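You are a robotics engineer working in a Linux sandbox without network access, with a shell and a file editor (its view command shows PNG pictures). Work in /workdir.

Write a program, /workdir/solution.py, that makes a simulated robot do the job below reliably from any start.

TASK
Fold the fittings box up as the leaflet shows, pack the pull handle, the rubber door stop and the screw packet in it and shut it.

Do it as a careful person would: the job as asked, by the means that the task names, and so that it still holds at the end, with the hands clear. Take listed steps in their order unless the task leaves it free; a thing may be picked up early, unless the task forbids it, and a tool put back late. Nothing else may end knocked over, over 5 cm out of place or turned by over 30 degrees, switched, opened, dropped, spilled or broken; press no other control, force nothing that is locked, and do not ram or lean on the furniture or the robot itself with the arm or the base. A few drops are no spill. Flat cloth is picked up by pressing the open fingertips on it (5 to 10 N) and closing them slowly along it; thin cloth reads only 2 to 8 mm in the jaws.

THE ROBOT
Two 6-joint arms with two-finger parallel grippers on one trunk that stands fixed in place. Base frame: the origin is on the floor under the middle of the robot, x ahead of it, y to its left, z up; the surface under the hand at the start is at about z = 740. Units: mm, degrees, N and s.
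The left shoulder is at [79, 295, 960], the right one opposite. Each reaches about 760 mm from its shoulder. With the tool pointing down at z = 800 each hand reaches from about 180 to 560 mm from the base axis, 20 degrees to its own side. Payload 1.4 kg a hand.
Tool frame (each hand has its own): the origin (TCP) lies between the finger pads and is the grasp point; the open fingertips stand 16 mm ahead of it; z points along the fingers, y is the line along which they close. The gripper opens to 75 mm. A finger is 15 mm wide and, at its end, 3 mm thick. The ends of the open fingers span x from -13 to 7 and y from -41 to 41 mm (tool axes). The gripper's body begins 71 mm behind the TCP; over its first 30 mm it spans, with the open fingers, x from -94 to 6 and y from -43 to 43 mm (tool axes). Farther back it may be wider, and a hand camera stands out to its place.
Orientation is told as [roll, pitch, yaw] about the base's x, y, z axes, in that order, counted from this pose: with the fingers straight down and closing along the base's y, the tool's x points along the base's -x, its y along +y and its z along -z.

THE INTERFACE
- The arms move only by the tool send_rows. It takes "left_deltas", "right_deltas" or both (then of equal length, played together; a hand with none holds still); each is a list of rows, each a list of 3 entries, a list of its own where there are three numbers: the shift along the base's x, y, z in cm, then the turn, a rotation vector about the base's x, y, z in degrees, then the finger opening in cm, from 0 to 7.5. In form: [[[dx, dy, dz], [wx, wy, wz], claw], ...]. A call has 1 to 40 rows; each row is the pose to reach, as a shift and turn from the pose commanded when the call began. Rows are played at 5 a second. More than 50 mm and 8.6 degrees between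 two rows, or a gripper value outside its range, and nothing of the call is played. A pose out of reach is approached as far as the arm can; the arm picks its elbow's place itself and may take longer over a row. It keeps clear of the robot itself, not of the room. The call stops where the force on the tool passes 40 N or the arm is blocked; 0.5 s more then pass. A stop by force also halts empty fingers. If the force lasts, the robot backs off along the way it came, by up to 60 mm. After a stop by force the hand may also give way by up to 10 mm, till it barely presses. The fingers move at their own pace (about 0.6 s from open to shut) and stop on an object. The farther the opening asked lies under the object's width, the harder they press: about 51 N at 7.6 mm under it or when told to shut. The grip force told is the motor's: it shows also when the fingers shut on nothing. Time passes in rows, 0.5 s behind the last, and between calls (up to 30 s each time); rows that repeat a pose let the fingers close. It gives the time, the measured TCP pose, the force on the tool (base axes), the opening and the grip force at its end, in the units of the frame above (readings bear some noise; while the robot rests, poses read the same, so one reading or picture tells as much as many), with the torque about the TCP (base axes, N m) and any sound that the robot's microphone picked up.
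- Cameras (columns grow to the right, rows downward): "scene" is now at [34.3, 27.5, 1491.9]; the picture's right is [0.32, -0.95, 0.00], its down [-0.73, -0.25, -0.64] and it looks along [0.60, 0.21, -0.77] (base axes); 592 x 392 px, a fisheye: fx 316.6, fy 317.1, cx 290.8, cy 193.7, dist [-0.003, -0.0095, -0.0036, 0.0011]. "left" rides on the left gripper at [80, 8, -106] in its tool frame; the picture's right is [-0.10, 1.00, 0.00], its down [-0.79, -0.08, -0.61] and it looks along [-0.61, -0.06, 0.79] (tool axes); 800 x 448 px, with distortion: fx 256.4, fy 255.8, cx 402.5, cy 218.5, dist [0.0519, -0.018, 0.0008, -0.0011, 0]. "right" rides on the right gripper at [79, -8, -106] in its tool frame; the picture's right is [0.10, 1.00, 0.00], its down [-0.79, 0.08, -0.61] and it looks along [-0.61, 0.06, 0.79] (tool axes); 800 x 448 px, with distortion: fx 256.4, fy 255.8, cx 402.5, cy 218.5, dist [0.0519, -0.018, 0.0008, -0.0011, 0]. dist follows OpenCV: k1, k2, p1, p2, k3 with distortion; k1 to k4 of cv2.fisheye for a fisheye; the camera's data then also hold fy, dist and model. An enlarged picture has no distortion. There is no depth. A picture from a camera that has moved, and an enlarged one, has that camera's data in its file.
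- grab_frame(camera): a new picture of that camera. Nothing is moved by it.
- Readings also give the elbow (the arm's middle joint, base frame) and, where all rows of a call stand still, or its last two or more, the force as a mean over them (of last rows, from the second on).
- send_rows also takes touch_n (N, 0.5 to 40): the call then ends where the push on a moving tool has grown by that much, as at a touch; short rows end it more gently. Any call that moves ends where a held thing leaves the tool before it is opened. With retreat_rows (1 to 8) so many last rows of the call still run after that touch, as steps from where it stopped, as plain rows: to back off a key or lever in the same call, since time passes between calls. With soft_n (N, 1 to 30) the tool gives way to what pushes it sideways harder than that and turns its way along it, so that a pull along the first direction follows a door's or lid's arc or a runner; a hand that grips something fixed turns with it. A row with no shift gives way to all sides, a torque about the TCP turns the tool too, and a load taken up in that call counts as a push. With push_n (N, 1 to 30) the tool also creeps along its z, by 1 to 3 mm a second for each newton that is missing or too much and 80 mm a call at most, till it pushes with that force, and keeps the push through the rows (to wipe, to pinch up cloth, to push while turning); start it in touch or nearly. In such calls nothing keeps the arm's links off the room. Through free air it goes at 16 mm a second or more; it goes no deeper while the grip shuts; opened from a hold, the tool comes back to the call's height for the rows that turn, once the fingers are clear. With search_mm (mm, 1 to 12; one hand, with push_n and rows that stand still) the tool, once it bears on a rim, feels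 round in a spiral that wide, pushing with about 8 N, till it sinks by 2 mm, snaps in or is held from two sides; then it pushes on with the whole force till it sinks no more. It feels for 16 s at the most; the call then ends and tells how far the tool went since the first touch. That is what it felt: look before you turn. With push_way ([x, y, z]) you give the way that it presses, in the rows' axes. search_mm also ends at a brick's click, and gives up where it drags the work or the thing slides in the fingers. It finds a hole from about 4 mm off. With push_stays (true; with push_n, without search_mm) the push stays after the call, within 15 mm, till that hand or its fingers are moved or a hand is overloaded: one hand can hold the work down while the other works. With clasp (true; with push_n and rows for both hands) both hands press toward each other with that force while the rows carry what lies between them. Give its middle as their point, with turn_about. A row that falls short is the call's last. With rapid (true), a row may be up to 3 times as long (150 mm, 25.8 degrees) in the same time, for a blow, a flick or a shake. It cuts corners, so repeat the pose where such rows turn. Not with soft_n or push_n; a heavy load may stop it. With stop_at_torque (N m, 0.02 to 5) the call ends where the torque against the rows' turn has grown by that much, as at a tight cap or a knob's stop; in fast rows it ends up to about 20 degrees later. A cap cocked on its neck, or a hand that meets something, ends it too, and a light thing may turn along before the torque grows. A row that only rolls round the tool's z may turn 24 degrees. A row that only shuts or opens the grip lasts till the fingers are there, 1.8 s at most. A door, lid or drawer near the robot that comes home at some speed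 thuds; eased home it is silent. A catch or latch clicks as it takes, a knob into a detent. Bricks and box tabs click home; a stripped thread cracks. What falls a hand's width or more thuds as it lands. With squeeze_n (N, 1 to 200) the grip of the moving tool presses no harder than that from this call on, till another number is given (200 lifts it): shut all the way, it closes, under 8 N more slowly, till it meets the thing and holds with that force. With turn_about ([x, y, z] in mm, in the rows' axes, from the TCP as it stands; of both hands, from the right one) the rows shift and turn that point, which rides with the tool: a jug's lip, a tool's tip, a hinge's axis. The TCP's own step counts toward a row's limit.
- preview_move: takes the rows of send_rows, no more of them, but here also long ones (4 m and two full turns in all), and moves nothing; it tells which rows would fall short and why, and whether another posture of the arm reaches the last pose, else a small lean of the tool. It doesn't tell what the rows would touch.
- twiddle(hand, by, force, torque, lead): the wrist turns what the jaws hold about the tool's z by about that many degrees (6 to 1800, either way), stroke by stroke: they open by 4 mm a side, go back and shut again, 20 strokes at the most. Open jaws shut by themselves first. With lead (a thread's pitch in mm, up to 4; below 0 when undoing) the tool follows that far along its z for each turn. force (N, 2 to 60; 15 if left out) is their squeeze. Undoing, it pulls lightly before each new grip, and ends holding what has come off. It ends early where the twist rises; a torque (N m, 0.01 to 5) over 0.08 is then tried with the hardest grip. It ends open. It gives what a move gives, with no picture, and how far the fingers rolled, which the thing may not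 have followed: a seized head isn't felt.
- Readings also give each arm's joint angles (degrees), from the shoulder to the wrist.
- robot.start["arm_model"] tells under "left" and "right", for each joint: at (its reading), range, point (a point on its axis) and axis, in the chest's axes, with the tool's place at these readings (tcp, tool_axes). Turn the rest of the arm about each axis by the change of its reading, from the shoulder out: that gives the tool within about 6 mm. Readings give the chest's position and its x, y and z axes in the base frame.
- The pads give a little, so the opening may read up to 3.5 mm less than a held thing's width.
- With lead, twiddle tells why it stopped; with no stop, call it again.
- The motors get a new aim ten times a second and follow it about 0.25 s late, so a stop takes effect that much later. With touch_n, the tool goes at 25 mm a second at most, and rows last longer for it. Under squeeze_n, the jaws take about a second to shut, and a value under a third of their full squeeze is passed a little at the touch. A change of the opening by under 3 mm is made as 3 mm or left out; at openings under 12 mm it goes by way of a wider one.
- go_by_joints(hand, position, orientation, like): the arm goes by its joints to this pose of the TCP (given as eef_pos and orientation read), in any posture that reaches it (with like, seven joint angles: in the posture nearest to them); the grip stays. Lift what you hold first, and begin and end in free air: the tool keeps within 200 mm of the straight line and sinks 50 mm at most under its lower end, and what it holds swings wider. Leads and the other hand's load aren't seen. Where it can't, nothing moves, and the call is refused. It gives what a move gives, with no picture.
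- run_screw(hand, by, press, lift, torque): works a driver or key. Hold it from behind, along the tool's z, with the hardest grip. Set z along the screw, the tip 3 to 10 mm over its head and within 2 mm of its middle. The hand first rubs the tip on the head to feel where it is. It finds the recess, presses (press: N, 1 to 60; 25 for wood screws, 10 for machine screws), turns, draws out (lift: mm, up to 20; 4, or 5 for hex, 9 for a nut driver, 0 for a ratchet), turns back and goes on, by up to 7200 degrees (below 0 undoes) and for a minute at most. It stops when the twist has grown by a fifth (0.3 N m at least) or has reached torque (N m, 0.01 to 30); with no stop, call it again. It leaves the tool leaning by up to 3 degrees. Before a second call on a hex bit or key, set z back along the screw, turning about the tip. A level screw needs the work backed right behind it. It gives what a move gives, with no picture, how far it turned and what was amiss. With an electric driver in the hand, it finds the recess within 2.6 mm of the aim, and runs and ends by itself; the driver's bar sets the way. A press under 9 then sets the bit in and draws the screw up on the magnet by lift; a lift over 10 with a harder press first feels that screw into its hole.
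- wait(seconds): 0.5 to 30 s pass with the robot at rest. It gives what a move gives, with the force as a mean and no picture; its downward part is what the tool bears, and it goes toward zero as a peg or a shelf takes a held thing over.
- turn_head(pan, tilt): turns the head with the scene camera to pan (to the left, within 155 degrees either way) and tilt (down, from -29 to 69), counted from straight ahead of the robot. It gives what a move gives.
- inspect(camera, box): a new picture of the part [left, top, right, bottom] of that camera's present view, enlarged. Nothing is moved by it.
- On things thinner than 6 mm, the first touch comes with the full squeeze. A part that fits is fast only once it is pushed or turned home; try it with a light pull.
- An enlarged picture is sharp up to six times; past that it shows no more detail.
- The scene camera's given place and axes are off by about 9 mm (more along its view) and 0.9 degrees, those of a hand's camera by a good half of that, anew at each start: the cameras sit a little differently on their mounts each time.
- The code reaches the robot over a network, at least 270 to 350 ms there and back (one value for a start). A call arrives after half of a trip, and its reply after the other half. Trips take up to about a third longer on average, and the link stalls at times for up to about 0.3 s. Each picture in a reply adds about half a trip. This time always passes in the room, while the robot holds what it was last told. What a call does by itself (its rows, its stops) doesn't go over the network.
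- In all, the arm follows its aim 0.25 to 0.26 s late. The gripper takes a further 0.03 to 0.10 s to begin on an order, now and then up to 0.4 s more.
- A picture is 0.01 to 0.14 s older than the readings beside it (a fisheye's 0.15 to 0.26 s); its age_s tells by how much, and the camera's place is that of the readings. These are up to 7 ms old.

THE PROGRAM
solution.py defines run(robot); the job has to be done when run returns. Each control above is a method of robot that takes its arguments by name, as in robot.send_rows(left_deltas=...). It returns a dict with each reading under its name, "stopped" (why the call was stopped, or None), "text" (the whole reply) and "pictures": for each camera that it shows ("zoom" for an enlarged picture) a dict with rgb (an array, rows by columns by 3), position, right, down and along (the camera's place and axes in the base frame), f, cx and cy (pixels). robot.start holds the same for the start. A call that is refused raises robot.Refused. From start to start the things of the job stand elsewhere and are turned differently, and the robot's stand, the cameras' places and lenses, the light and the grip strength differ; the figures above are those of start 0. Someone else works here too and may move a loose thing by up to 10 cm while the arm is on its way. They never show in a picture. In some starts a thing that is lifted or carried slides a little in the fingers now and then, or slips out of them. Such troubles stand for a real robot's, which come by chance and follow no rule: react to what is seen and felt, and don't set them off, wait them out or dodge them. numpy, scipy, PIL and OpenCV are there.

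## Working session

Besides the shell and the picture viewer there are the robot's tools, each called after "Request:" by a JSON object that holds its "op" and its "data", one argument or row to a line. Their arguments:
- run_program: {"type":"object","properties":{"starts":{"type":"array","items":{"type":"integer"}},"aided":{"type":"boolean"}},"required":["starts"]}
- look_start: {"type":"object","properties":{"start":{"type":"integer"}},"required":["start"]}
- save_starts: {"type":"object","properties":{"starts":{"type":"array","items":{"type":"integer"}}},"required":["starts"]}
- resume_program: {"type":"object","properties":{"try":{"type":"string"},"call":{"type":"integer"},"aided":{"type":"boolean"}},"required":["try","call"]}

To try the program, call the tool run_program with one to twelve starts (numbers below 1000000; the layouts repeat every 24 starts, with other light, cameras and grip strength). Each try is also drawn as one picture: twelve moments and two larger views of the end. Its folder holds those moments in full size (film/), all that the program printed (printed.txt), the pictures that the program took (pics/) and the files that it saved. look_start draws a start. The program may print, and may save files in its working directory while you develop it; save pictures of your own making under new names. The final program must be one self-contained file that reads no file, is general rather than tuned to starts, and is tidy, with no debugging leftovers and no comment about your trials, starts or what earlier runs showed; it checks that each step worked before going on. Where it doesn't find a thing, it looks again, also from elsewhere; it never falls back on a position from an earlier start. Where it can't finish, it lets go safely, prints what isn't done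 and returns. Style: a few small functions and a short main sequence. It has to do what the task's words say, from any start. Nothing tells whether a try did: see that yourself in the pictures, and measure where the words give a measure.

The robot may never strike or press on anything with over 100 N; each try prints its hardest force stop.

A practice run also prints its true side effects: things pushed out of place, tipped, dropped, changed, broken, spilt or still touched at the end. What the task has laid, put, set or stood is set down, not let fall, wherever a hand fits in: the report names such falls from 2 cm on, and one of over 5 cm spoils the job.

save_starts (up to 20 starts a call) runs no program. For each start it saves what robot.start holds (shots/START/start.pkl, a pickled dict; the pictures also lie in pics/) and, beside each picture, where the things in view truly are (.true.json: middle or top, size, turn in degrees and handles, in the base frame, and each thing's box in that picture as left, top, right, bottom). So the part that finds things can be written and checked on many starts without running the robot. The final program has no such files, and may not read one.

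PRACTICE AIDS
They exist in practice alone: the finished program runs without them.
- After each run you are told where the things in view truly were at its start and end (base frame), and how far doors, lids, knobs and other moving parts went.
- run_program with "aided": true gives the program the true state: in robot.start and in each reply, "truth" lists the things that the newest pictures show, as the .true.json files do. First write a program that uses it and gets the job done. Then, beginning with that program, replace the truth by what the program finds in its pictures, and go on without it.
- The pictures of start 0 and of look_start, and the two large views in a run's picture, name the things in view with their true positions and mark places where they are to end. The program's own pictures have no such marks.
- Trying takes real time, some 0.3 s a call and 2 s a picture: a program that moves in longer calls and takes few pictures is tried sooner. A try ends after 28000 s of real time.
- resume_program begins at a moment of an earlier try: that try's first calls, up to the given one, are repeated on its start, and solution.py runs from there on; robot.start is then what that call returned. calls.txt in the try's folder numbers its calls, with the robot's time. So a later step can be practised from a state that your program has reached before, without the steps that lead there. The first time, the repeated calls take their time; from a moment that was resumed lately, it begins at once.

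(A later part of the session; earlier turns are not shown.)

```bash
cd /workdir/src && cat a_model.py b_sight.py
```

```text
import re
from collections import namedtuple
from itertools import product

import cv2
import numpy as np
from scipy.ndimage import map_coordinates
from scipy.spatial.transform import Rotation

TABLE = 740.0
X, Y, Z = np.eye(3)


class Failed(Exception):
    """A step could not be done."""


def turn(vector):
    """Rotation matrix of a rotation vector in degrees."""
    return cv2.Rodrigues(np.radians(np.asarray(vector, float)))[0]


def turn_of(matrix):
    return Rotation.from_matrix(matrix).as_rotvec(degrees=True)


def unit(vectors):
    return vectors / (np.linalg.norm(vectors, axis=-1, keepdims=True) + 1e-9)


# ---------------------------------------------------------------- the arms

SIDE = {"left": 1, "right": -1}
DOWN = np.diag([-1.0, 1.0, -1.0])
TIP = np.array([3.0, 0.0, 16.0])
LINKS = np.array([[21, 0, 0], [0, 0, 264], [-60, 0, 245], [0.9, 0, 73.6], [0, 0, 0], [44, 0, 166.6]])
AXES = np.array([Z, Y, Y, Y, X, Z])
MASS = np.array([0, 1.47, 0.98, 0.47, 0.2, 0.8])
STIFFNESS = np.array([80, 80, 80, 10, 10, 10.0])
FRICTION = np.array([0.45, 0.48, 0.45, 1.17, 1.1, 1.0])


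def shoulder(hand):
    return np.array([60, 300 * SIDE[hand], 960.0])


def chain(hand, q):
    """The joints' places (the TCP last), their axes, and the tool's axes."""
    frame, points, axes = np.eye(3), [shoulder(hand)], []
    for angle, axis, link in zip(q, AXES, LINKS):
        frame = frame @ turn(axis * angle)
        axes.append(frame @ axis)
        points.append(points[-1] + frame @ link)
    return np.array(points), np.array(axes), frame


def tool_pose(hand, q):
    points, _, frame = chain(hand, q)
    return points[-1], frame


def joint_angles(hand, tcp, frame):
    wrist = tcp - frame @ LINKS[5] - shoulder(hand)
    swing = np.degrees(np.arctan2(wrist[1], wrist[0]))
    back = turn(-swing * Z)
    pitch, yaw, roll = Rotation.from_matrix(back @ frame).as_euler("YXZ", degrees=True)
    pitch %= 360
    x, _, z = back @ wrist - LINKS[0] - turn(pitch * Y) @ LINKS[3]
    upper, fore, span = LINKS[1, 2], np.linalg.norm(LINKS[2]), np.hypot(x, z)
    bend = np.arccos(np.clip((span**2 - upper**2 - fore**2) / (2 * upper * fore), -1, 1))
    lift = np.degrees(np.arctan2(x, z) - np.arctan2(fore * np.sin(bend), upper + fore * np.cos(bend)))
    elbow = np.degrees(bend + np.arctan2(-LINKS[2, 0], LINKS[2, 2]))
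    return np.array([swing, lift, elbow, pitch - lift - elbow, yaw, roll])


def levers(hand, q, point):
    """Metres that a point on the tool goes per radian of each joint."""
    points, axes, _ = chain(hand, q)
    return np.cross(axes, point - points[:-1]) / 1000


def weight_torques(hand, q):
    points, axes, _ = chain(hand, q)
    middles = (points[:-1] + points[1:]) / 2
    moments = [MASS[i:] @ (middles[i:] - points[i]) for i in range(6)]
    return (np.cross(moments, -0.00981 * Z) * axes).sum(1)


def read_joints(reply, hand):
    frame = Rotation.from_euler("xyz", reply[hand + "_orientation"], degrees=True).as_matrix() @ DOWN
    return joint_angles(hand, np.array(reply[hand + "_eef_pos"]), frame)


# ---------------------------------------------------------------- the blank
# Box axes: u across the blank, away from the robot; v along it, toward the lid; z up from the table.

CARD = 3.0


def whole(*half):
    return list(half) + [(-u, v) for u, v in half[::-1]]


# name: (parent, a point on its crease, the way from the crease into the panel, outline)
PANELS = {
    "base": (None, None, None, whole((101.5, -76.5), (101.5, 76.5))),
    "front": ("base", (0, -76.5), -Y, whole((103, -125.7), (103, -76.5))),
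    "top": ("front", (0, -125.7), -Y, whole((99, -132.6), (99, -125.7))),
    "inner": ("top", (0, -132.6), -Y,
              whole((38, -178), (39, -181), (71, -181), (72, -178), (96.5, -178), (99, -132.6))),
    "back": ("base", (0, 76.5), Y, whole((103, 76.5), (103, 125.6))),
    "lid": ("back", (0, 125.6), Y, whole((97.5, 125.6), (97.5, 268.5))),
    "flap": ("lid", (0, 268.5), Y, whole((92, 268.5), (81, 310))),
}
for _name, _s in (("far", 1), ("near", -1)):
    for _part, _parent, (_u, _v), _way, _outline in (
        (" side", "base", (101.5, 0), _s * X, [(101.5, -73.3), (150.5, -73.3), (150.5, 73.3), (101.5, 73.3)]),
        (" front ear", _name + " side", (126, -73.3), -Y,
         [(104, -73.3), (104, -131), (138, -131), (147.5, -113), (147.5, -73.3)]),
        (" back ear", _name + " side", (126, 73.3), Y,
         [(104, 73.3), (149, 73.3), (149, 111), (139, 131), (104, 131)]),
        (" wing", "lid", (96.9, 212), _s * X,
         [(96.9, 133), (105, 134), (117, 143), (129, 159), (138, 178), (138, 247.5), (96.9, 262.5)]),
    ):
        PANELS[_name + _part] = (_parent, (_s * _u, _v), _way, [(_s * u, v) for u, v in _outline[::_s]])
CREASES = list(PANELS)[1:]


def fold(angles):
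    """For each panel, the turn and shift that take it from the flat blank to the folded box."""
    placed = {"base": (np.eye(3), np.zeros(3))}
    for name in CREASES:
        parent, crease, way, _ = PANELS[name]
        frame, shift = placed[parent]
        pivot = np.array([*crease, CARD / 2])
        bent = frame @ turn(np.cross(way, Z) * angles.get(name, 0))
        placed[name] = (bent, shift + (frame - bent) @ pivot)
    return placed


def on_panels(placed, flat, numbers):
    frames, shifts = (np.array(a)[numbers] for a in zip(*placed.values()))
    return np.einsum("nij,nj->ni", frames, flat) + shifts


def hangs_on(name, names):
    return name is not None and (name in names or hangs_on(PANELS[name][0], names))


def rim_points(spacing=6):
    """Points along the panels' outlines: the panel's number, the point, the way out, and if it is off the crease."""
    rim = []
    for number, (_, _, way, outline) in enumerate(PANELS.values()):
        corners = np.c_[outline, np.full(len(outline), CARD / 2)]
        for a, b in zip(corners, np.roll(corners, -1, 0)):
            count, out = int(np.linalg.norm(b - a) / spacing), unit(np.cross(b - a, Z))
            rim += [(number, a + (b - a) * (k + 0.5) / count, out, way is None or out @ way > -0.99) for k in range(count)]
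    return [np.array(column) for column in zip(*rim)]


RIM_PANEL, RIM_POINT, RIM_OUT, RIM_FREE = rim_points()


def rim_of(names):
    return np.array([hangs_on(name, names) for name in PANELS])[RIM_PANEL]


def within(outline, points):
    a = np.array(outline, float)[:, None] - points[:, :2]
    b = np.roll(a, -1, 0)
    crossed = (a[..., 1] > 0) != (b[..., 1] > 0)
    ahead = (a[..., 0] * b[..., 1] > a[..., 1] * b[..., 0]) == (b[..., 1] > 0)
    return (crossed & ahead).sum(0) % 2 == 1


def panel_seen(placed, eye, points, before=-np.inf):
    """The number of the panel that the eye sees toward each point, at least so far before it, or -1."""
    nearest, seen = 1 - before / np.linalg.norm(points - eye, axis=1), np.full(len(points), -1)
    for number, (name, (frame, shift)) in enumerate(placed.items()):
        start, rays = (eye - shift) @ frame, (points - eye) @ frame
        depth = (CARD / 2 - start[2]) / (rays[:, 2] + 1e-9)
        hit = (depth > 0) & (depth < nearest) & within(PANELS[name][3], start + rays * depth[:, None])
        nearest[hit], seen[hit] = depth[hit], number
    return seen


# ---------------------------------------------------------------- the things

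def block(length, width, *heights):
    return np.array(list(product((-length / 2, length / 2), (-width / 2, width / 2), heights)))


def rings(*sizes):
    return np.array([turn(angle * Z) @ (radius, 0, height) for radius, height in sizes for angle in range(0, 360, 30)])


# size: length and width; parts: solids that show more (1) or less (-1) of its colour than what is round them;
# grips: the width in the jaws for each heading of the hand; place: where it goes in the box
Thing = namedtuple("Thing", "size parts grips place")
THINGS = {
    "pull handle": Thing((112, 16), [(block(112, 16, 21), 1)], {0: 16}, (0, 40)),
    "rubber door stop": Thing((38, 38), [(rings((19, 0), (19, 13), (13, 20)), 1), (rings((5.5, 21)), -1)],
                              {0: 38, 45: 38, 90: 38, 135: 38}, (-48, -15)),
    "screw packet": Thing((60, 40), [(block(60, 40, 0, 20), 1)], {0: 40, 90: 60}, (18, -15)),
}


# ---------------------------------------------------------------- seeing

SURE = 1e-4


def project(camera, points):
    """Pixels of points given in the base frame."""
    ray = (np.atleast_2d(points) - camera["position"]) @ np.array([camera[k] for k in ("right", "down", "along")]).T
    x, y = (ray[:, :2] / np.maximum(ray[:, 2:], 0.3 * np.linalg.norm(ray, axis=1, keepdims=True))).T
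    r2, k = x * x + y * y + 1e-12, camera.get("dist")
    if camera.get("model") == "fisheye":
        t = np.arctan(np.sqrt(r2))
        scale = t * np.polyval([*k[::-1], 1], t * t) / np.sqrt(r2)
        x, y = x * scale, y * scale
    elif k is not None:
        r2 = np.minimum(r2, 3.5)
        scale = 1 + k[0] * r2 + k[1] * r2**2 + k[4] * r2**3
        x, y = (x * scale + 2 * k[2] * x * y + k[3] * (r2 + 2 * x * x),
                y * scale + 2 * k[3] * x * y + k[2] * (r2 + 2 * y * y))
    return np.c_[camera["cx"] + camera["f"] * x, camera["cy"] + camera.get("fy", camera["f"]) * y]


def shift_for(camera, point, pixels, freedom):
    """The least shift of a point, free by so much along each axis, that moves its picture by these pixels."""
    shift, goal = np.zeros(3), project(camera, point) + pixels
    for _ in range(3):
        here = project(camera, point + shift)
        slopes = project(camera, point + shift + np.eye(3)) - here
        shift += np.diag(freedom) @ slopes @ np.linalg.solve(slopes.T * freedom @ slopes, (goal - here)[0])
    return shift


def sample(image, pixels):
    return map_coordinates(image, [pixels[..., 1], pixels[..., 0]], order=1, mode="nearest")


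def tones(rgb):
    """How brown each pixel is, and how much it looks like an edge and like the fluting in a cut edge."""
    smooth = cv2.GaussianBlur(rgb.astype(np.float32), (0, 0), 0.7)
    brown, light = smooth[..., 0] - smooth[..., 2], np.log(smooth.mean(2) + 10)
    slope = np.array([np.gradient(light / 0.04), np.gradient(brown / 6)])[:, ::-1]
    fluting = np.sqrt(abs(cv2.cornerMinEigenVal(light, 3))) / 0.03
    return {"brown": brown, "slope": slope, "fluting": cv2.GaussianBlur(np.tanh(fluting), (0, 0), 1)}


def in_picture(shot, pixels):
    return (pixels > 4).all(1) & (pixels < np.array(shot["rgb"].shape[1::-1]) - 5).all(1)


def table_tint(rgb):
    """How much redder than blue the grey table looks."""
    return np.nanpercentile(rgb[..., 0] - rgb[..., 2], 25)


def likeness(name, rgb):
    """High where the colour is that of the thing: bright grey, black or yellow."""
    red, green, blue = np.log(np.moveaxis(rgb, -1, 0).astype(np.float32) + 10)
    return {"pull handle": 1.5 * np.maximum(4, blue - 2 * np.maximum(0, abs(red - blue) - 0.2)),
            "rubber door stop": -0.6 * np.maximum(red, blue),
            "screw packet": np.clip(green - blue - 2 * abs(red - green), 0, 0.6)}[name]


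def rises(image):
    """For each of 24 directions, how clearly the image rises that way at each pixel, from 0 to 1."""
    down, right = np.gradient(cv2.GaussianBlur(image, (0, 0), 1.3))
    steep = np.hypot(down, right)
    ways = np.radians(np.arange(0, 360, 15, dtype=np.float32))[:, None, None]
    return np.maximum(0, np.cos(ways - np.arctan2(down, right)))**4 * steep / np.hypot(steep, 0.04)


def outline_match(camera, edges, name, place, reach):
    """How well the picture's edges match a thing's outline, for each shift by up to reach pixels."""
    total, count = np.zeros((2 * reach + 1,) * 2, np.float32), 0
    for corners, sign in THINGS[name].parts:
        hull = cv2.convexHull(np.float32(project(camera, corners @ turn(place[2] * Z).T + (*place[:2], TABLE))))[:, 0]
        for start, side in zip(hull, np.roll(hull, -1, 0) - hull):
            way = round(np.degrees(np.arctan2(sign * side[0], -sign * side[1])) / 15) % 24
            steps = int(np.hypot(*side)**0.5)
            for k in range(steps):
                total += cv2.getRectSubPix(edges[way], total.shape, (start + side * (k + 0.5) / steps).tolist())
            count += steps
    return total / max(count, 1)


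def distance_from(mask):
    return cv2.distanceTransform((~mask).astype(np.uint8), cv2.DIST_L2, 5)


def bare_table(rgb, seed):
    """The smooth, evenly coloured part of a plan that hangs together with the seed."""
    tone = cv2.GaussianBlur(np.log(rgb + 20), (0, 0), 0.7)
    rough = np.linalg.norm(np.gradient(tone, axis=(0, 1)), axis=0).max(2)
    colour = tone - tone.mean(2, keepdims=True)
    plain = rough < 0.02 + 2.5 * np.nanmedian(rough[seed])
    plain &= np.ptp(colour - np.nanmedian(colour[seed], 0), axis=2) < 0.2
    labels = cv2.connectedComponents(cv2.morphologyEx(plain.astype(np.uint8), cv2.MORPH_OPEN, np.ones((5, 5))))[1]
    seeded = labels[seed & (labels > 0)]
    return np.isin(labels, np.nonzero(np.bincount(seeded) > 0.15 * len(seeded)))


def dark_tip(brown, near):
    """The upper end of a finger that stands against card near this pixel, or NaN."""
    x, y = (near - 32).astype(int)
    patch = cv2.resize(brown[y:y + 64, x:x + 64], None, fx=5, fy=5, interpolation=cv2.INTER_CUBIC)
    card = np.percentile(patch, 75)
    labels = cv2.connectedComponents((patch < 0.55 * card).astype(np.uint8))[1]
    rows, columns = np.nonzero(labels == 1 + np.bincount(labels[-1], minlength=2)[1:].argmax())
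    if card < 30 or not len(rows) or rows.min() < 5 or np.ptp(columns[rows < rows.min() + 30]) > 90:
        return np.full(2, np.nan)
    return np.array([columns[rows < rows.min() + 8].mean(), rows.min()]) / 5 - 0.4 + [x, y]


class Belief:
    """A Kalman filter over the box's place and folds and the errors of the arms and cameras."""

    def __init__(self, place, mirror):
        doubts = {"place": [15, 15, 3], "folds": [SURE] * len(CREASES),
                  "scene mount": [7, 7, 12, 0.8, 0.8, 0.8], "scene shake": [0.3] * 3 + [0.03] * 3}
        for hand in SIDE:
            doubts.update({hand + " mount": [4, 4, 8, 0.4, 0.4, 0.4], hand + " shake": [1.2] * 3 + [0.2] * 3,
                           hand + " offset": [1, 1.5, 1, 2, 2, 2], hand + " sag": [0.1] * 6,
                           hand + " play": [0.15] * 6})
        ends = np.cumsum([len(d) for d in doubts.values()])
        self.part = {name: np.arange(end - len(d), end) for (name, d), end in zip(doubts.items(), ends)}
        self.prior = np.concatenate(list(doubts.values()))
        self.x, self.spread, self.mirror = np.zeros(ends[-1]), np.diag(self.prior**2), mirror
        self.x[self.part["place"]] = place

    def get(self, name):
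        return self.x[self.part[name]]

    def frame(self):
        """The box's origin and axes in the base frame; left-handed when the lid lies to the right."""
        x, y, yaw = self.get("place")
        return np.array([x, y, TABLE]), turn(yaw * Z) * [1, self.mirror, 1]

    def angles(self):
        return dict(zip(CREASES, self.get("folds")))

    def reset(self, index, value, doubt):
        self.x[index] = value
        self.spread[index, :] = self.spread[:, index] = 0
        self.spread[index, index] = np.square(doubt)

    def set_folds(self, angles):
        for name, angle in angles.items():
            self.x[self.part["folds"][CREASES.index(name)]] = angle

    def fix_robot(self):
        """From here on pictures tell only of the box."""
        for name, index in self.part.items():
            if name.split()[-1] not in ("place", "shake"):
                self.reset(index, self.x[index], SURE)

    def joint_error(self, hand, q, ways):
        load = weight_torques(hand, q)
        slack = np.where(abs(load) > 0.1, np.sign(load), -ways)
        return self.get(hand + " offset") + self.get(hand + " sag") * load + self.get(hand + " play") * slack

    def camera(self, shot):
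        """The shot with its camera where it truly was."""
        name, position, frame = shot["name"], shot["position"], np.eye(3)
        mount, shake = self.get(name + " mount"), self.get(name + " shake")
        position = position + mount[:3] @ shot["axes"]
        if name in SIDE:
            q, ways = shot["joints"][name]
            told, told_frame = tool_pose(name, q)
            tcp, true_frame = tool_pose(name, q + self.joint_error(name, q, ways))
            frame = turn(shake[3:]) @ true_frame @ told_frame.T
            position = tcp + shake[:3] + frame @ (position - told)
            shot = {**shot, "tcp": tcp + shake[:3], "tool": frame @ told_frame}
        frame = frame @ turn(mount[3:] @ shot["axes"])
        return {**shot, "position": position, **{k: frame @ shot[k] for k in ("right", "down", "along")}}

    def rim(self, flat, panels=RIM_PANEL):
        """Points of the flat blank, folded, in box axes."""
        return on_panels(fold(self.angles()), flat, panels)

    def to_base(self, points):
        origin, axes = self.frame()
        return origin + np.asarray(points) @ axes.T

    def to_box(self, points):
        origin, axes = self.frame()
        return (points - origin) @ axes

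    def pixels(self, shot, points):
        return project(self.camera(shot), self.to_base(points))

    def hidden(self, shot, points):
        """Which points lie behind an arm."""
        balls = []
        for hand, (q, ways) in shot["joints"].items():
            joints, _, frame = chain(hand, q + self.joint_error(hand, q, ways))
            parts = [(-t * 0.3, s * (shot["gaps"][hand] / 2 + t * 0.1), 14 - t, 7 + t * 0.35)
                     for t in range(0, 81, 10) for s in (1, -1)]
            if hand != shot["name"]:
                parts += [(-44, 0, -100, 65), (40, 0, -120, 30), (85, 0, -110, 40)]
                balls += [(a + (b - a) * t, 55) for a, b in zip(joints[:4], joints[1:5]) for t in np.linspace(0, 1, 6)]
            balls += [(joints[-1] + frame @ part[:3], part[3]) for part in parts]
        eye = self.camera(shot)["position"]
        middles, radii = (np.array(a) for a in zip(*balls))
        rays, middles = self.to_base(points) - eye, middles - eye
        along = unit(rays) @ middles.T
        nearest = np.clip(along, 0, np.linalg.norm(rays, axis=1, keepdims=True))
        return (nearest * (nearest - 2 * along) + (middles**2).sum(1) < radii**2).any(1)

    def plan(self, shot, middle, half, step, height):
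        """The picture laid on a level plane (NaN where unseen; rows run along x), and each cell's place."""
        offsets = np.arange(-half, half + step / 2, step)
        places = np.dstack(np.broadcast_arrays(middle[0] + offsets[:, None], middle[1] + offsets, TABLE + height))
        points = self.to_box(places.reshape(-1, 3))
        pixels = self.pixels(shot, points)
        rgb = np.stack([sample(shot["rgb"][..., k].astype(np.float32), pixels) for k in range(3)], -1)
        rgb[~in_picture(shot, pixels) | self.hidden(shot, points)] = np.nan
        return rgb.reshape(places.shape), places

    def search_box(self, shot, yaws):
        """How well and at which place the box's outline, as it is folded, best fits the brown of a picture."""
        step, eye, placed = 4, self.camera(shot)["position"], fold(self.angles())
        rgb, places = self.plan(shot, (420, 0), 560, step, 0)
        brown = np.nan_to_num(np.clip((rgb[..., 0] - rgb[..., 2] - table_tint(rgb)) / 30 - 1, -1, 1))
        matches = []
        for yaw in yaws:
            shape = np.zeros((181, 181), np.float32)
            for name, (frame, shift) in placed.items():
                corners = (np.insert(PANELS[name][3], 2, 0, 1) @ frame.T + shift) * [1, self.mirror, 1] @ turn(yaw * Z).T
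                corners += (self.frame()[0] + corners - eye) * corners[:, 2:] / (eye[2] - TABLE - corners[:, 2:])
                cv2.fillPoly(shape, [np.int32(corners[:, 1::-1] / step + 90.5)], 1)
            kernel = 1.05 * shape - cv2.GaussianBlur(shape, (0, 0), 5)
            score = cv2.filter2D(brown, -1, kernel / abs(kernel).sum(), borderType=cv2.BORDER_CONSTANT)
            matches.append((score.max(), [*places.reshape(-1, 3)[score.argmax(), :2], yaw]))
        return max(matches)

    def search_thing(self, shot, name, spots):
        """Near each spot, the best match of a thing: how good it is, and the thing's place and heading."""
        camera, edges, (length, width), matches = self.camera(shot), rises(likeness(name, shot["rgb"])), THINGS[name].size, []
        for spot in spots[in_picture(shot, project(camera, spots))]:
            slopes, best = project(camera, spot + np.array([X, Y])) - project(camera, spot), []
            reach = int(55 * abs(slopes).max())
            for yaw in range(0, 180, 180 if length == width else 400 // length):
                _, score, _, peak = cv2.minMaxLoc(outline_match(camera, edges, name, (*spot[:2], yaw), reach))
                best.append((score, peak, yaw))
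            score, peak, yaw = max(best)
            matches.append((score, *(spot + shift_for(camera, spot, np.subtract(peak, reach), (1, 1, 0)))[:2], yaw))
        return matches

    def check_thing(self, shot, name, place):
        """How well a thing shows near this place, and by how much it seems to lie off it."""
        camera, reach = self.camera(shot), 45
        _, score, _, peak = cv2.minMaxLoc(outline_match(camera, rises(likeness(name, shot["rgb"])), name, place, reach))
        return score, shift_for(camera, np.array([*place[:2], TABLE + 15]), np.subtract(peak, reach), (1, 1, 0.2))

    def evidence(self, shot, angles):
        """How far the picture shows edges where the panels would have theirs at these folds."""
        camera, placed = self.camera(shot), fold({**self.angles(), **angles})
        eye, use = self.to_box(camera["position"]), rim_of(angles) & RIM_FREE
        points, ahead, outer = (on_panels(placed, RIM_POINT[use] + step, RIM_PANEL[use])
                                for step in (0, np.cross(RIM_OUT[use], Z), RIM_OUT[use]))
        spot = project(camera, self.to_base(points))
        along = project(camera, self.to_base(ahead)) - spot
        seen = in_picture(shot, spot) & ~self.hidden(shot, points) & (panel_seen(placed, eye, points, 8) < 0)
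        across = unit(along[:, ::-1] * [1, -1])
        near = spot + np.multiply.outer((-1, 0, 1), across)
        edge = np.hypot(*[sample(right, near) * across[:, 0] + sample(down, near) * across[:, 1] for right, down in shot["slope"]])
        fluted = (((outer - points) * unit(eye - points)).sum(1) > 0.4) & (abs(RIM_OUT[use, 0]) > 0.7)
        worth = np.tanh(edge.max(0)) - 0.5 + 3 * fluted * (sample(shot["fluting"], spot) - 0.4)
        return worth @ (seen * np.linalg.norm(along, axis=1))

    def edges(self, shot, reach):
        """Finds the box's outline within reach pixels; gives a function for the misfit."""
        placed, eye = fold(self.angles()), self.to_box(self.camera(shot)["position"])
        middle, along, outer, upper = (self.pixels(shot, self.rim(RIM_POINT + step))
                                       for step in (0, np.cross(RIM_OUT, Z), RIM_OUT, Z))
        normal = unit((along - middle)[:, ::-1] * [1, -1])
        normal *= np.sign(((outer - middle) * normal).sum(1, keepdims=True))
        flat = RIM_POINT + np.sign(((upper - middle) * normal).sum(1, keepdims=True)) * Z * CARD / 2
        spot = self.pixels(shot, self.rim(flat))
        use = in_picture(shot, spot) & ~rim_of(shot.get("unsure", ()))
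        use &= (panel_seen(placed, eye, self.rim(flat + 5 * RIM_OUT)) < 0) & ~self.hidden(shot, self.rim(flat))
        use &= panel_seen(placed, eye, self.rim(flat + 0.5 * RIM_OUT)) < 0
        steps = np.arange(-reach - 1, reach + 1.01, 0.25)
        profile = sample(shot["brown"], spot[:, None] + steps[:, None] * normal[:, None])
        drop = profile[:, :-8] - profile[:, 8:]
        shot["sought"] = use.sum()
        use &= drop.max(1) > 14
        found = (spot + normal * steps[4:-4][drop.argmax(1)][:, None])[use]
        return lambda: ((self.pixels(shot, self.rim(flat[use], RIM_PANEL[use])) - found) * normal[use]).sum(1)

    def fingertips(self, shot):
        """Where the open fingertips should show in their own hand's picture."""
        camera, half = self.camera(shot), shot["gaps"][shot["name"]] / 2 + 1
        return project(camera, camera["tcp"] + [[7, -half, 13], [7, half, 13]] @ camera["tool"].T)

    def learn_mount(self, shots):
        """Places a hand's camera by the fingertips that it sees against the card."""
        found = [[dark_tip(shot["brown"], near) for near in self.fingertips(shot)] for shot in shots]
        found = [tips for tips in found if np.isfinite(tips).all()]
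        if len(found) > 1:
            start, firmness = self.x.copy(), np.linalg.inv(self.spread)
            for _ in range(3):
                misfit = self.slopes(shots[0], lambda: 2 * (self.fingertips(shots[0]) - np.median(found, 0)).ravel())
                self.solve(start, firmness, [misfit], 1000)

    def update(self, shots, reaches):
        """Fits the belief to pictures taken at one moment; gives the share of the outline that was found."""
        for shot in shots:
            index = self.part[shot["name"] + " shake"]
            self.reset(index, 0, self.prior[index])
        start, firmness = self.x.copy(), np.linalg.inv(self.spread)
        for reach in reaches:
            left = self.solve(start, firmness, [self.slopes(s, self.edges(s, reach)) for s in shots], reach / 5)
        return (abs(left) < 1.5).sum() / max(20, sum(shot["sought"] for shot in shots))

    def solve(self, start, firmness, terms, scale):
        misfit, slopes = (np.concatenate(a) for a in zip(*terms))
        step = np.zeros(len(start))
        for easing in (4, 2, 1, 1, 1):
            weighted = slopes.T / (1 + ((misfit + slopes @ step) / (scale * easing))**2)
            self.spread = np.linalg.inv(firmness + weighted @ slopes)
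            step = self.spread @ (firmness @ (start - self.x) - weighted @ misfit)
        self.x += step
        return misfit + slopes @ step

    def slopes(self, shot, misfit):
        here = misfit()
        slopes = np.zeros((len(here), len(self.x)))
        for name, index in self.part.items():
            if len(here) and name.split()[0] in ("place", shot["name"]) and self.spread[index[0], index[0]] > 2 * SURE**2:
                for i in index:
                    self.x[i] += 0.01
                    slopes[:, i] = (misfit() - here) / 0.01
                    self.x[i] -= 0.01
        return here, slopes
```

```bash
cd /workdir/src && cat c_rig.py d_look.py
```

```text
# ---------------------------------------------------------------- moving

AT, HEAD, LEAN, GAP, PAD, FORCE = slice(0, 3), 3, slice(4, 6), 6, 7, slice(8, 11)


def key(at=None, head=None, lean=None, gap=None, pad=None, force=(0, 0, 0)):
    """A waypoint in box axes; what is left out stays as it is.

    at: the place of the fingertips' middle, or of the point that lies pad mm from it along the tool's y;
    head: the heading of the hand's camera side; lean: degrees that the fingers point toward u and v;
    force: what the fingertip is to press with."""
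    values = np.full(11, np.nan)
    for index, value in ((AT, at), (HEAD, head), (LEAN, lean), (GAP, gap), (PAD, pad), (FORCE, force)):
        if value is not None:
            values[index] = value
    return values


def attitude(head, lean):
    return turn([lean[1], -lean[0], 0]) @ turn((head - 180) * Z) @ DOWN


def head_and_lean(frame):
    lean = unit(frame[:2, 2]) * np.degrees(np.arccos(np.clip(-frame[2, 2], -1, 1)))
    side = turn([-lean[1], lean[0], 0]) @ frame[:, 0]
    return np.degrees(np.arctan2(side[1], side[0])) % 360, lean


def pace(ways, speed):
    """Rows along waypoints (waypoint, hand, value) that start, round corners and end gently."""
    legs = (np.diff(ways, axis=0) * [1, 1, 1, 3.5, 5, 5, 0.3, 1, 2, 2, 2])
    marks = np.r_[0, np.cumsum(np.linalg.norm(legs, axis=2).max(1) + 0.01)]
    bends = np.linalg.norm(np.diff(unit(legs.reshape(len(legs), -1)), axis=0), axis=1)
    allowed = np.r_[4, 6 / (bends + 0.01), 1]
    gone = [0]
    while gone[-1] < marks[-1] or len(gone) % 10 != 1:
        limit = np.sqrt(allowed**2 + np.where(marks > gone[-1], 14, 28) * abs(marks - gone[-1])).min()
        gone.append(gone[-1] + min(speed, limit) / 10)
    rows = np.apply_along_axis(lambda values: np.interp(gone[10::10], marks, values), 0, ways)
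    rows[..., GAP] = ways[np.minimum(np.searchsorted(marks, gone[10::10]), len(ways) - 1), :, GAP]
    return rows


def allowed(hand, q):
    """The nearest angles that keep within the joints' ranges and ahead of the trunk."""
    tcp, frame = tool_pose(hand, q)
    short = max(228 - tcp[0], 172 - tcp[0] - 85 * frame[0, 0])
    if short > 0 and tcp[2] < TABLE + 90:
        lever = levers(hand, q, tcp + frame @ TIP) @ X
        q = q + np.degrees(lever / STIFFNESS * short / 1000 / (lever**2 @ (1 / STIFFNESS)))
    return np.clip(q, [-150, -90, 17, -86, -86, -116], [150, 110, 170, 86, 86, 116])


class Rig:
    """The robot, moved in box axes with its friction, softness and reading errors made up for."""

    def __init__(self, robot):
        self.robot, self.reply, self.belief = robot, robot.start, Belief((0, 0, 0), 1)
        self.overview = None
        self.command = {hand: read_joints(self.reply, hand) for hand in SIDE}
        self.aim = dict(self.command)
        self.ways = {hand: np.zeros(6) for hand in SIDE}
        self.last = {hand: key(gap=self.reply[hand + "_finger_gap"], pad=0) for hand in SIDE}

    def as_key(self, hand, q, gap, pad):
        origin, axes = self.belief.frame()
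        tcp, frame = tool_pose(hand, q + self.belief.joint_error(hand, q, self.ways[hand]))
        frame = axes.T @ frame * [1, self.belief.mirror, 1]
        at = (tcp - origin) @ axes + frame @ (TIP + pad * Y)
        return key(at, *head_and_lean(frame), gap, pad, self.last[hand][FORCE])

    def base_key(self, point, frame, gap=None):
        """A waypoint that is given in the base frame."""
        frame = self.belief.frame()[1].T @ frame * [1, self.belief.mirror, 1]
        return key(self.belief.to_box(point), *head_and_lean(frame), gap, 0)

    def hands(self):
        """The hand on the side of the front wall, and the one on the side of the lid."""
        return ("right", "left")[::self.belief.mirror]

    def angle(self, name):
        return self.belief.angles()[name]

    def gap(self, hand):
        return self.reply[hand + "_finger_gap"]

    def where(self, hand, pad=None):
        """Where the fingertip has got to."""
        pad = self.last[hand][PAD] if pad is None else pad
        return self.as_key(hand, read_joints(self.reply, hand), self.gap(hand), pad)[AT]

    def motor_aim(self, hand, row):
        """The motor angles of a row, and how much more they need to press with its force."""
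        origin, axes = self.belief.frame()
        frame, point = axes @ attitude(row[HEAD], row[LEAN]), origin + axes @ row[AT]
        q = joint_angles(hand, point - frame @ (TIP + row[PAD] * Y), frame * [1, self.belief.mirror, 1])
        lever = levers(hand, q, point)
        press = lever @ axes @ row[FORCE] / STIFFNESS
        press /= max(1, np.linalg.norm(press @ lever) / 0.128)
        return q - self.belief.joint_error(hand, q, self.ways[hand]), np.degrees(press)

    def move(self, ways, speed=40, hold=0, **options):
        """Takes each hand of ways through its waypoints, all in step."""
        count, tracks = max(map(len, ways.values())), []
        for hand, keys in ways.items():
            pad = self.last[hand][PAD] if np.isnan(keys[0][PAD]) else keys[0][PAD]
            track = [self.as_key(hand, self.aim[hand], self.last[hand][GAP], pad)]
            for waypoint in keys + keys[-1:] * (count - len(keys)):
                track.append(np.where(np.isnan(waypoint), track[-1], waypoint))
            tracks.append(track)
            self.aim[hand] = read_joints(self.reply, hand)
        rows = []
        for row in pace(np.swapaxes(tracks, 0, 1), speed):
            rows.append({})
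            for hand, values in zip(ways, row):
                q, press = self.motor_aim(hand, values)
                self.ways[hand] = np.clip(self.ways[hand] + (q - self.aim[hand]) / 0.1, -1, 1)
                self.aim[hand], self.last[hand] = q, values
                load = weight_torques(hand, q)
                drag = (FRICTION + 0.14 * abs(load)) * self.ways[hand] - 0.033 * load
                rows[-1][hand] = np.r_[allowed(hand, q + press + drag), values[GAP]]
        return self.play(rows + rows[-1:] * hold, options)

    def delta(self, hand, start, row):
        (p0, frame0), (p1, frame1) = tool_pose(hand, start), tool_pose(hand, row)
        return [list((p1 - p0) / 10), list(turn_of(frame1 @ frame0.T)), float(np.clip(row[6] / 10, 0, 7.5))]

    def play(self, rows, options):
        fine = [{hand: np.r_[self.command[hand], row[6]] for hand, row in rows[0].items()}]
        for row in rows:
            before = fine[-1]
            steps = [self.delta(hand, before[hand], row[hand]) for hand in row]
            count = 1 + int(max(max(np.linalg.norm(s[0]) / 4.7, np.linalg.norm(s[1]) / 8.2) for s in steps))
            fine += [{hand: before[hand] + (row[hand] - before[hand]) * (k + 1) / count for hand in row}
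                     for k in range(count)]
        for first in range(1, len(fine), 40):
            batch = fine[first:first + 40]
            deltas = {hand + "_deltas": [self.delta(hand, self.command[hand], row[hand]) for row in batch]
                      for hand in batch[0]}
            self.reply = self.robot.send_rows(**deltas, **options)
            self.command.update({hand: row[:6] for hand, row in batch[-1].items()})
            slipped = re.search(r"stopped in row (\d+).*held thing left", self.reply["text"])
            if slipped:
                rest = [{**{hand: np.r_[self.command[hand], self.last[hand][GAP]] for hand in SIDE}, **row}
                        for row in fine[min(first + int(slipped[1]) - 1, len(fine) - 1):]]
                self.command = {hand: read_joints(self.reply, hand) for hand in SIDE}
                return self.play(rest, {})
            if "commanded pose is now the measured" in self.reply["text"]:
                pinning = {hand: [self.last[hand].copy()] for hand in SIDE
                           if hand not in batch[0] and self.last[hand][FORCE].any()}
                for hand in SIDE:
                    self.command[hand] = self.aim[hand] = read_joints(self.reply, hand)
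                    self.last[hand][FORCE] = 0
                if pinning:
                    self.move(pinning, 12)
                return False
            if "out of reach" in self.reply["text"]:
                for hand in batch[0]:
                    self.settle(hand)
                return False
        return True

    def settle(self, hand):
        """Makes the pose that a hand has got to its commanded one."""
        self.command[hand] = self.aim[hand] = read_joints(self.reply, hand)
        self.last[hand][FORCE] = 0
        self.reply = self.robot.go_by_joints(hand=hand, position=list(self.reply[hand + "_eef_pos"]),
                                             orientation=list(self.reply[hand + "_orientation"]))

    def insist(self, hand, way, most):
        """Pushes harder along way, up to most newtons, till the fingertip gets to its last waypoint."""
        for _ in range(4):
            goal, force = self.last[hand][AT], self.last[hand][FORCE]
            short = (goal - self.where(hand)) @ way
            if short < 3 or force @ way >= most:
                break
            self.move({hand: [key(goal, force=force + way * np.clip(short / 3, 1, 3))]}, 16)

    def shoot(self, name, middle=None, half=None):
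        """A picture and what is known of the arms with it; the scene's may be enlarged round a spot on the table."""
        if middle is None:
            shot = self.robot.grab_frame(camera=name)["pictures"][name]
        else:
            corners = [[middle[0] + a, middle[1] + b, TABLE] for a in (-half, 0, half) for b in (-half, 0, half)]
            pixels = np.clip(project(self.overview, corners), 0, self.overview["rgb"].shape[1::-1])
            box = [int(value) for value in (*pixels.min(0), *pixels.max(0))]
            shot = self.robot.inspect(camera=name, box=box)["pictures"]["zoom"]
        return dict(shot, name=name, axes=np.array([shot[k] for k in ("right", "down", "along")]),
                    joints={hand: (read_joints(self.reply, hand), self.ways[hand]) for hand in SIDE},
                    gaps={hand: self.gap(hand) for hand in SIDE}, **tones(shot["rgb"]))


# ---------------------------------------------------------------- finding the box

UPRIGHT = attitude(180, (0, 0))
# Place, heading and lean of the front hand and of the lid hand, from where their cameras look at the blank.
VIEWS = [(((-20, -130, 90), 265, (0, 5)), ((-20, 250, 90), 95, (0, -5))),
         (((-110, -50, 70), 180, (-10, 25)), ((-110, 190, 70), 180, (-10, -25))),
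         (((20, -70, 55), 285, (-15, 0)), ((20, 230, 55), 75, (-15, 0))),
         (((-70, -110, 70), 240, (25, -10)), ((-70, 240, 70), 120, (25, 10))),
         (((-100, -60, 45), 135, (0, 0)), ((-80, 240, 45), 225, (0, 0))),
         (((-30, -200, 120), 250, (0, 15)), ((-30, 330, 120), 110, (0, -15)))]


def withdraw(rig, hand, *further):
    """Eases off and lifts a hand clear of the box."""
    at = rig.where(hand)
    rig.move({hand: [key(at + 3 * Z), key([*at[:2], max(90, at[2] + 10)]), *further]})


def make_way(rig, hand):
    """Takes a hand to its end of the box, out of the head's view of it."""
    withdraw(rig, hand, key((0, -205 if hand == rig.hands()[0] else 335, 115), lean=(0, 0)))


def within_reach(rig, hand, point, frame=UPRIGHT, gap=None):
    """A waypoint in the base frame, with the fingers pointing outward as far as the arm needs to get there."""
    out = unit((point - shoulder(hand)) * (1, 1, 0))
    for lean in range(0, 40, 2):
        leaning = turn(np.cross(out, Z) * lean) @ frame
        q = joint_angles(hand, point - leaning @ TIP, leaning)
        if q[2] > 30 and q[3] < 83:
            break
    return rig.base_key(point, leaning, gap)


def above_shoulder(rig, hand, out=300):
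    return within_reach(rig, hand, np.array([250, out * SIDE[hand], TABLE + 250]))


def hands_aside(rig):
    ways = {}
    for hand in SIDE:
        if rig.where(hand)[2] < 80:
            withdraw(rig, hand)
        if np.linalg.norm(rig.where(hand, 0) - above_shoulder(rig, hand, 470)[AT]) > 40:
            ways[hand] = [above_shoulder(rig, hand), above_shoulder(rig, hand, 470)]
    if ways:
        rig.move(ways)


def box_picture(rig):
    return rig.shoot("scene", rig.belief.to_base((0, 65, 0)), 280)


def fit_box(rig, unsure=(), reaches=(24, 12, 6, 3)):
    """Places the box by a new picture, which is given back if the box was found in it."""
    belief, shot = rig.belief, dict(box_picture(rig), unsure=unsure)
    belief.reset(belief.part["place"], belief.get("place"), (15, 15, 4))
    return shot if belief.update([shot], reaches) > 0.45 else None


def find_box(rig):
    """Finds the flat blank, and on which side its lid lies."""
    hands_aside(rig)
    for pan in (0, 20, -20):
        rig.robot.turn_head(pan=pan, tilt=62)
        rig.overview = rig.shoot("scene")
        score, place, mirror = max((*Belief((0, 0, 0), m).search_box(rig.overview, range(-90, 90, 5)), m) for m in (1, -1))
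        rig.belief = Belief(place, mirror)
        if score > 0.3 and fit_box(rig):
            return
    raise Failed("the box was not found")


def viewpoint(rig, hand, at, head, lean):
    point = np.clip(rig.belief.to_base(at), (270, -310, 0), (440, 310, np.inf))
    out = (point - shoulder(hand)) * (1, 1, 0)
    point -= unit(out) * max(0, np.linalg.norm(out) - 410)
    return key(rig.belief.to_box(point), head - rig.belief.get("place")[2] * rig.belief.mirror, lean, 75, 0)


def calibrate(rig):
    """Learns the errors of the arms and cameras from pictures of the blank, whose shape is known."""
    find_box(rig)
    belief, looks = rig.belief, []
    rig.move({hand: [above_shoulder(rig, hand)] for hand in SIDE})
    for poses in VIEWS:
        rig.move({hand: [viewpoint(rig, hand, *pose)] for hand, pose in zip(rig.hands(), poses)}, hold=1)
        looks.append([rig.shoot(hand) for hand in SIDE])
    hands_aside(rig)
    for shots in zip(*looks):
        belief.learn_mount(shots)
    shares = [belief.update(shots, (40, 24, 12, 6, 3) if k < 2 else (16, 8, 4, 3)) for k, shots in enumerate(looks[::-1])]
    belief.fix_robot()
    before = belief.get("place")
    if min(shares) < 0.5 or not fit_box(rig) or abs(belief.get("place") - before).max() > 2:
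        raise Failed("the pictures of the blank do not agree")


def look(rig, *choices):
    """Finds the box again; takes from each list of folds the one that the picture bears out best."""
    belief, unsure = rig.belief, [name for folds in choices for name in folds[0]]
    shot = fit_box(rig, unsure)
    if not shot:
        hands_aside(rig)
        place = belief.search_box(rig.shoot("scene"), range(-60, 61, 4))[1]
        belief.reset(belief.part["place"], place, 1)
        shot = fit_box(rig, unsure)
    if not shot:
        raise Failed("the box is not to be seen in the shape it should have")
    for folds in choices:
        belief.set_folds(max(folds, key=lambda angles: belief.evidence(shot, angles)))


def work_place(belief):
    """Where the box is folded: both hands reach its base, and one its lid."""
    return np.array([393, -90 * belief.mirror, 0])


def slide_box(rig):
    """Sets a fingertip on the base, and one on the lid while that lies flat, and draws the box to its work place."""
    belief, lowering, drawing, lifting = rig.belief, {}, {}, {}
    for hand, v in zip(rig.hands(), (-45, 195) if rig.angle("back") < 8 else (-45,)):
        u = np.clip(370 - belief.to_base((0, v, 0))[0], -65, 35)
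        ends = [belief.to_base((u, v, CARD)), work_place(belief) + (u, v * belief.mirror, TABLE + CARD)]
        start, end = (within_reach(rig, hand, point, gap=0) for point in ends)
        end[FORCE] = 4 * unit(end[AT] - start[AT]) - 6 * Z
        lowering[hand] = [within_reach(rig, hand, ends[0] + height * Z, gap=0) for height in (110, 20)]
        drawing[hand] = [start, key(force=-6 * Z), key(force=end[FORCE]), end]
        lifting[hand] = [key(force=-6 * Z), within_reach(rig, hand, ends[1] + 90 * Z)]
    rig.move({hand: [above_shoulder(rig, hand)] + keys for hand, keys in lowering.items()})
    rig.move(drawing, 10)
    rig.move(lifting)
    hands_aside(rig)
    look(rig)
```

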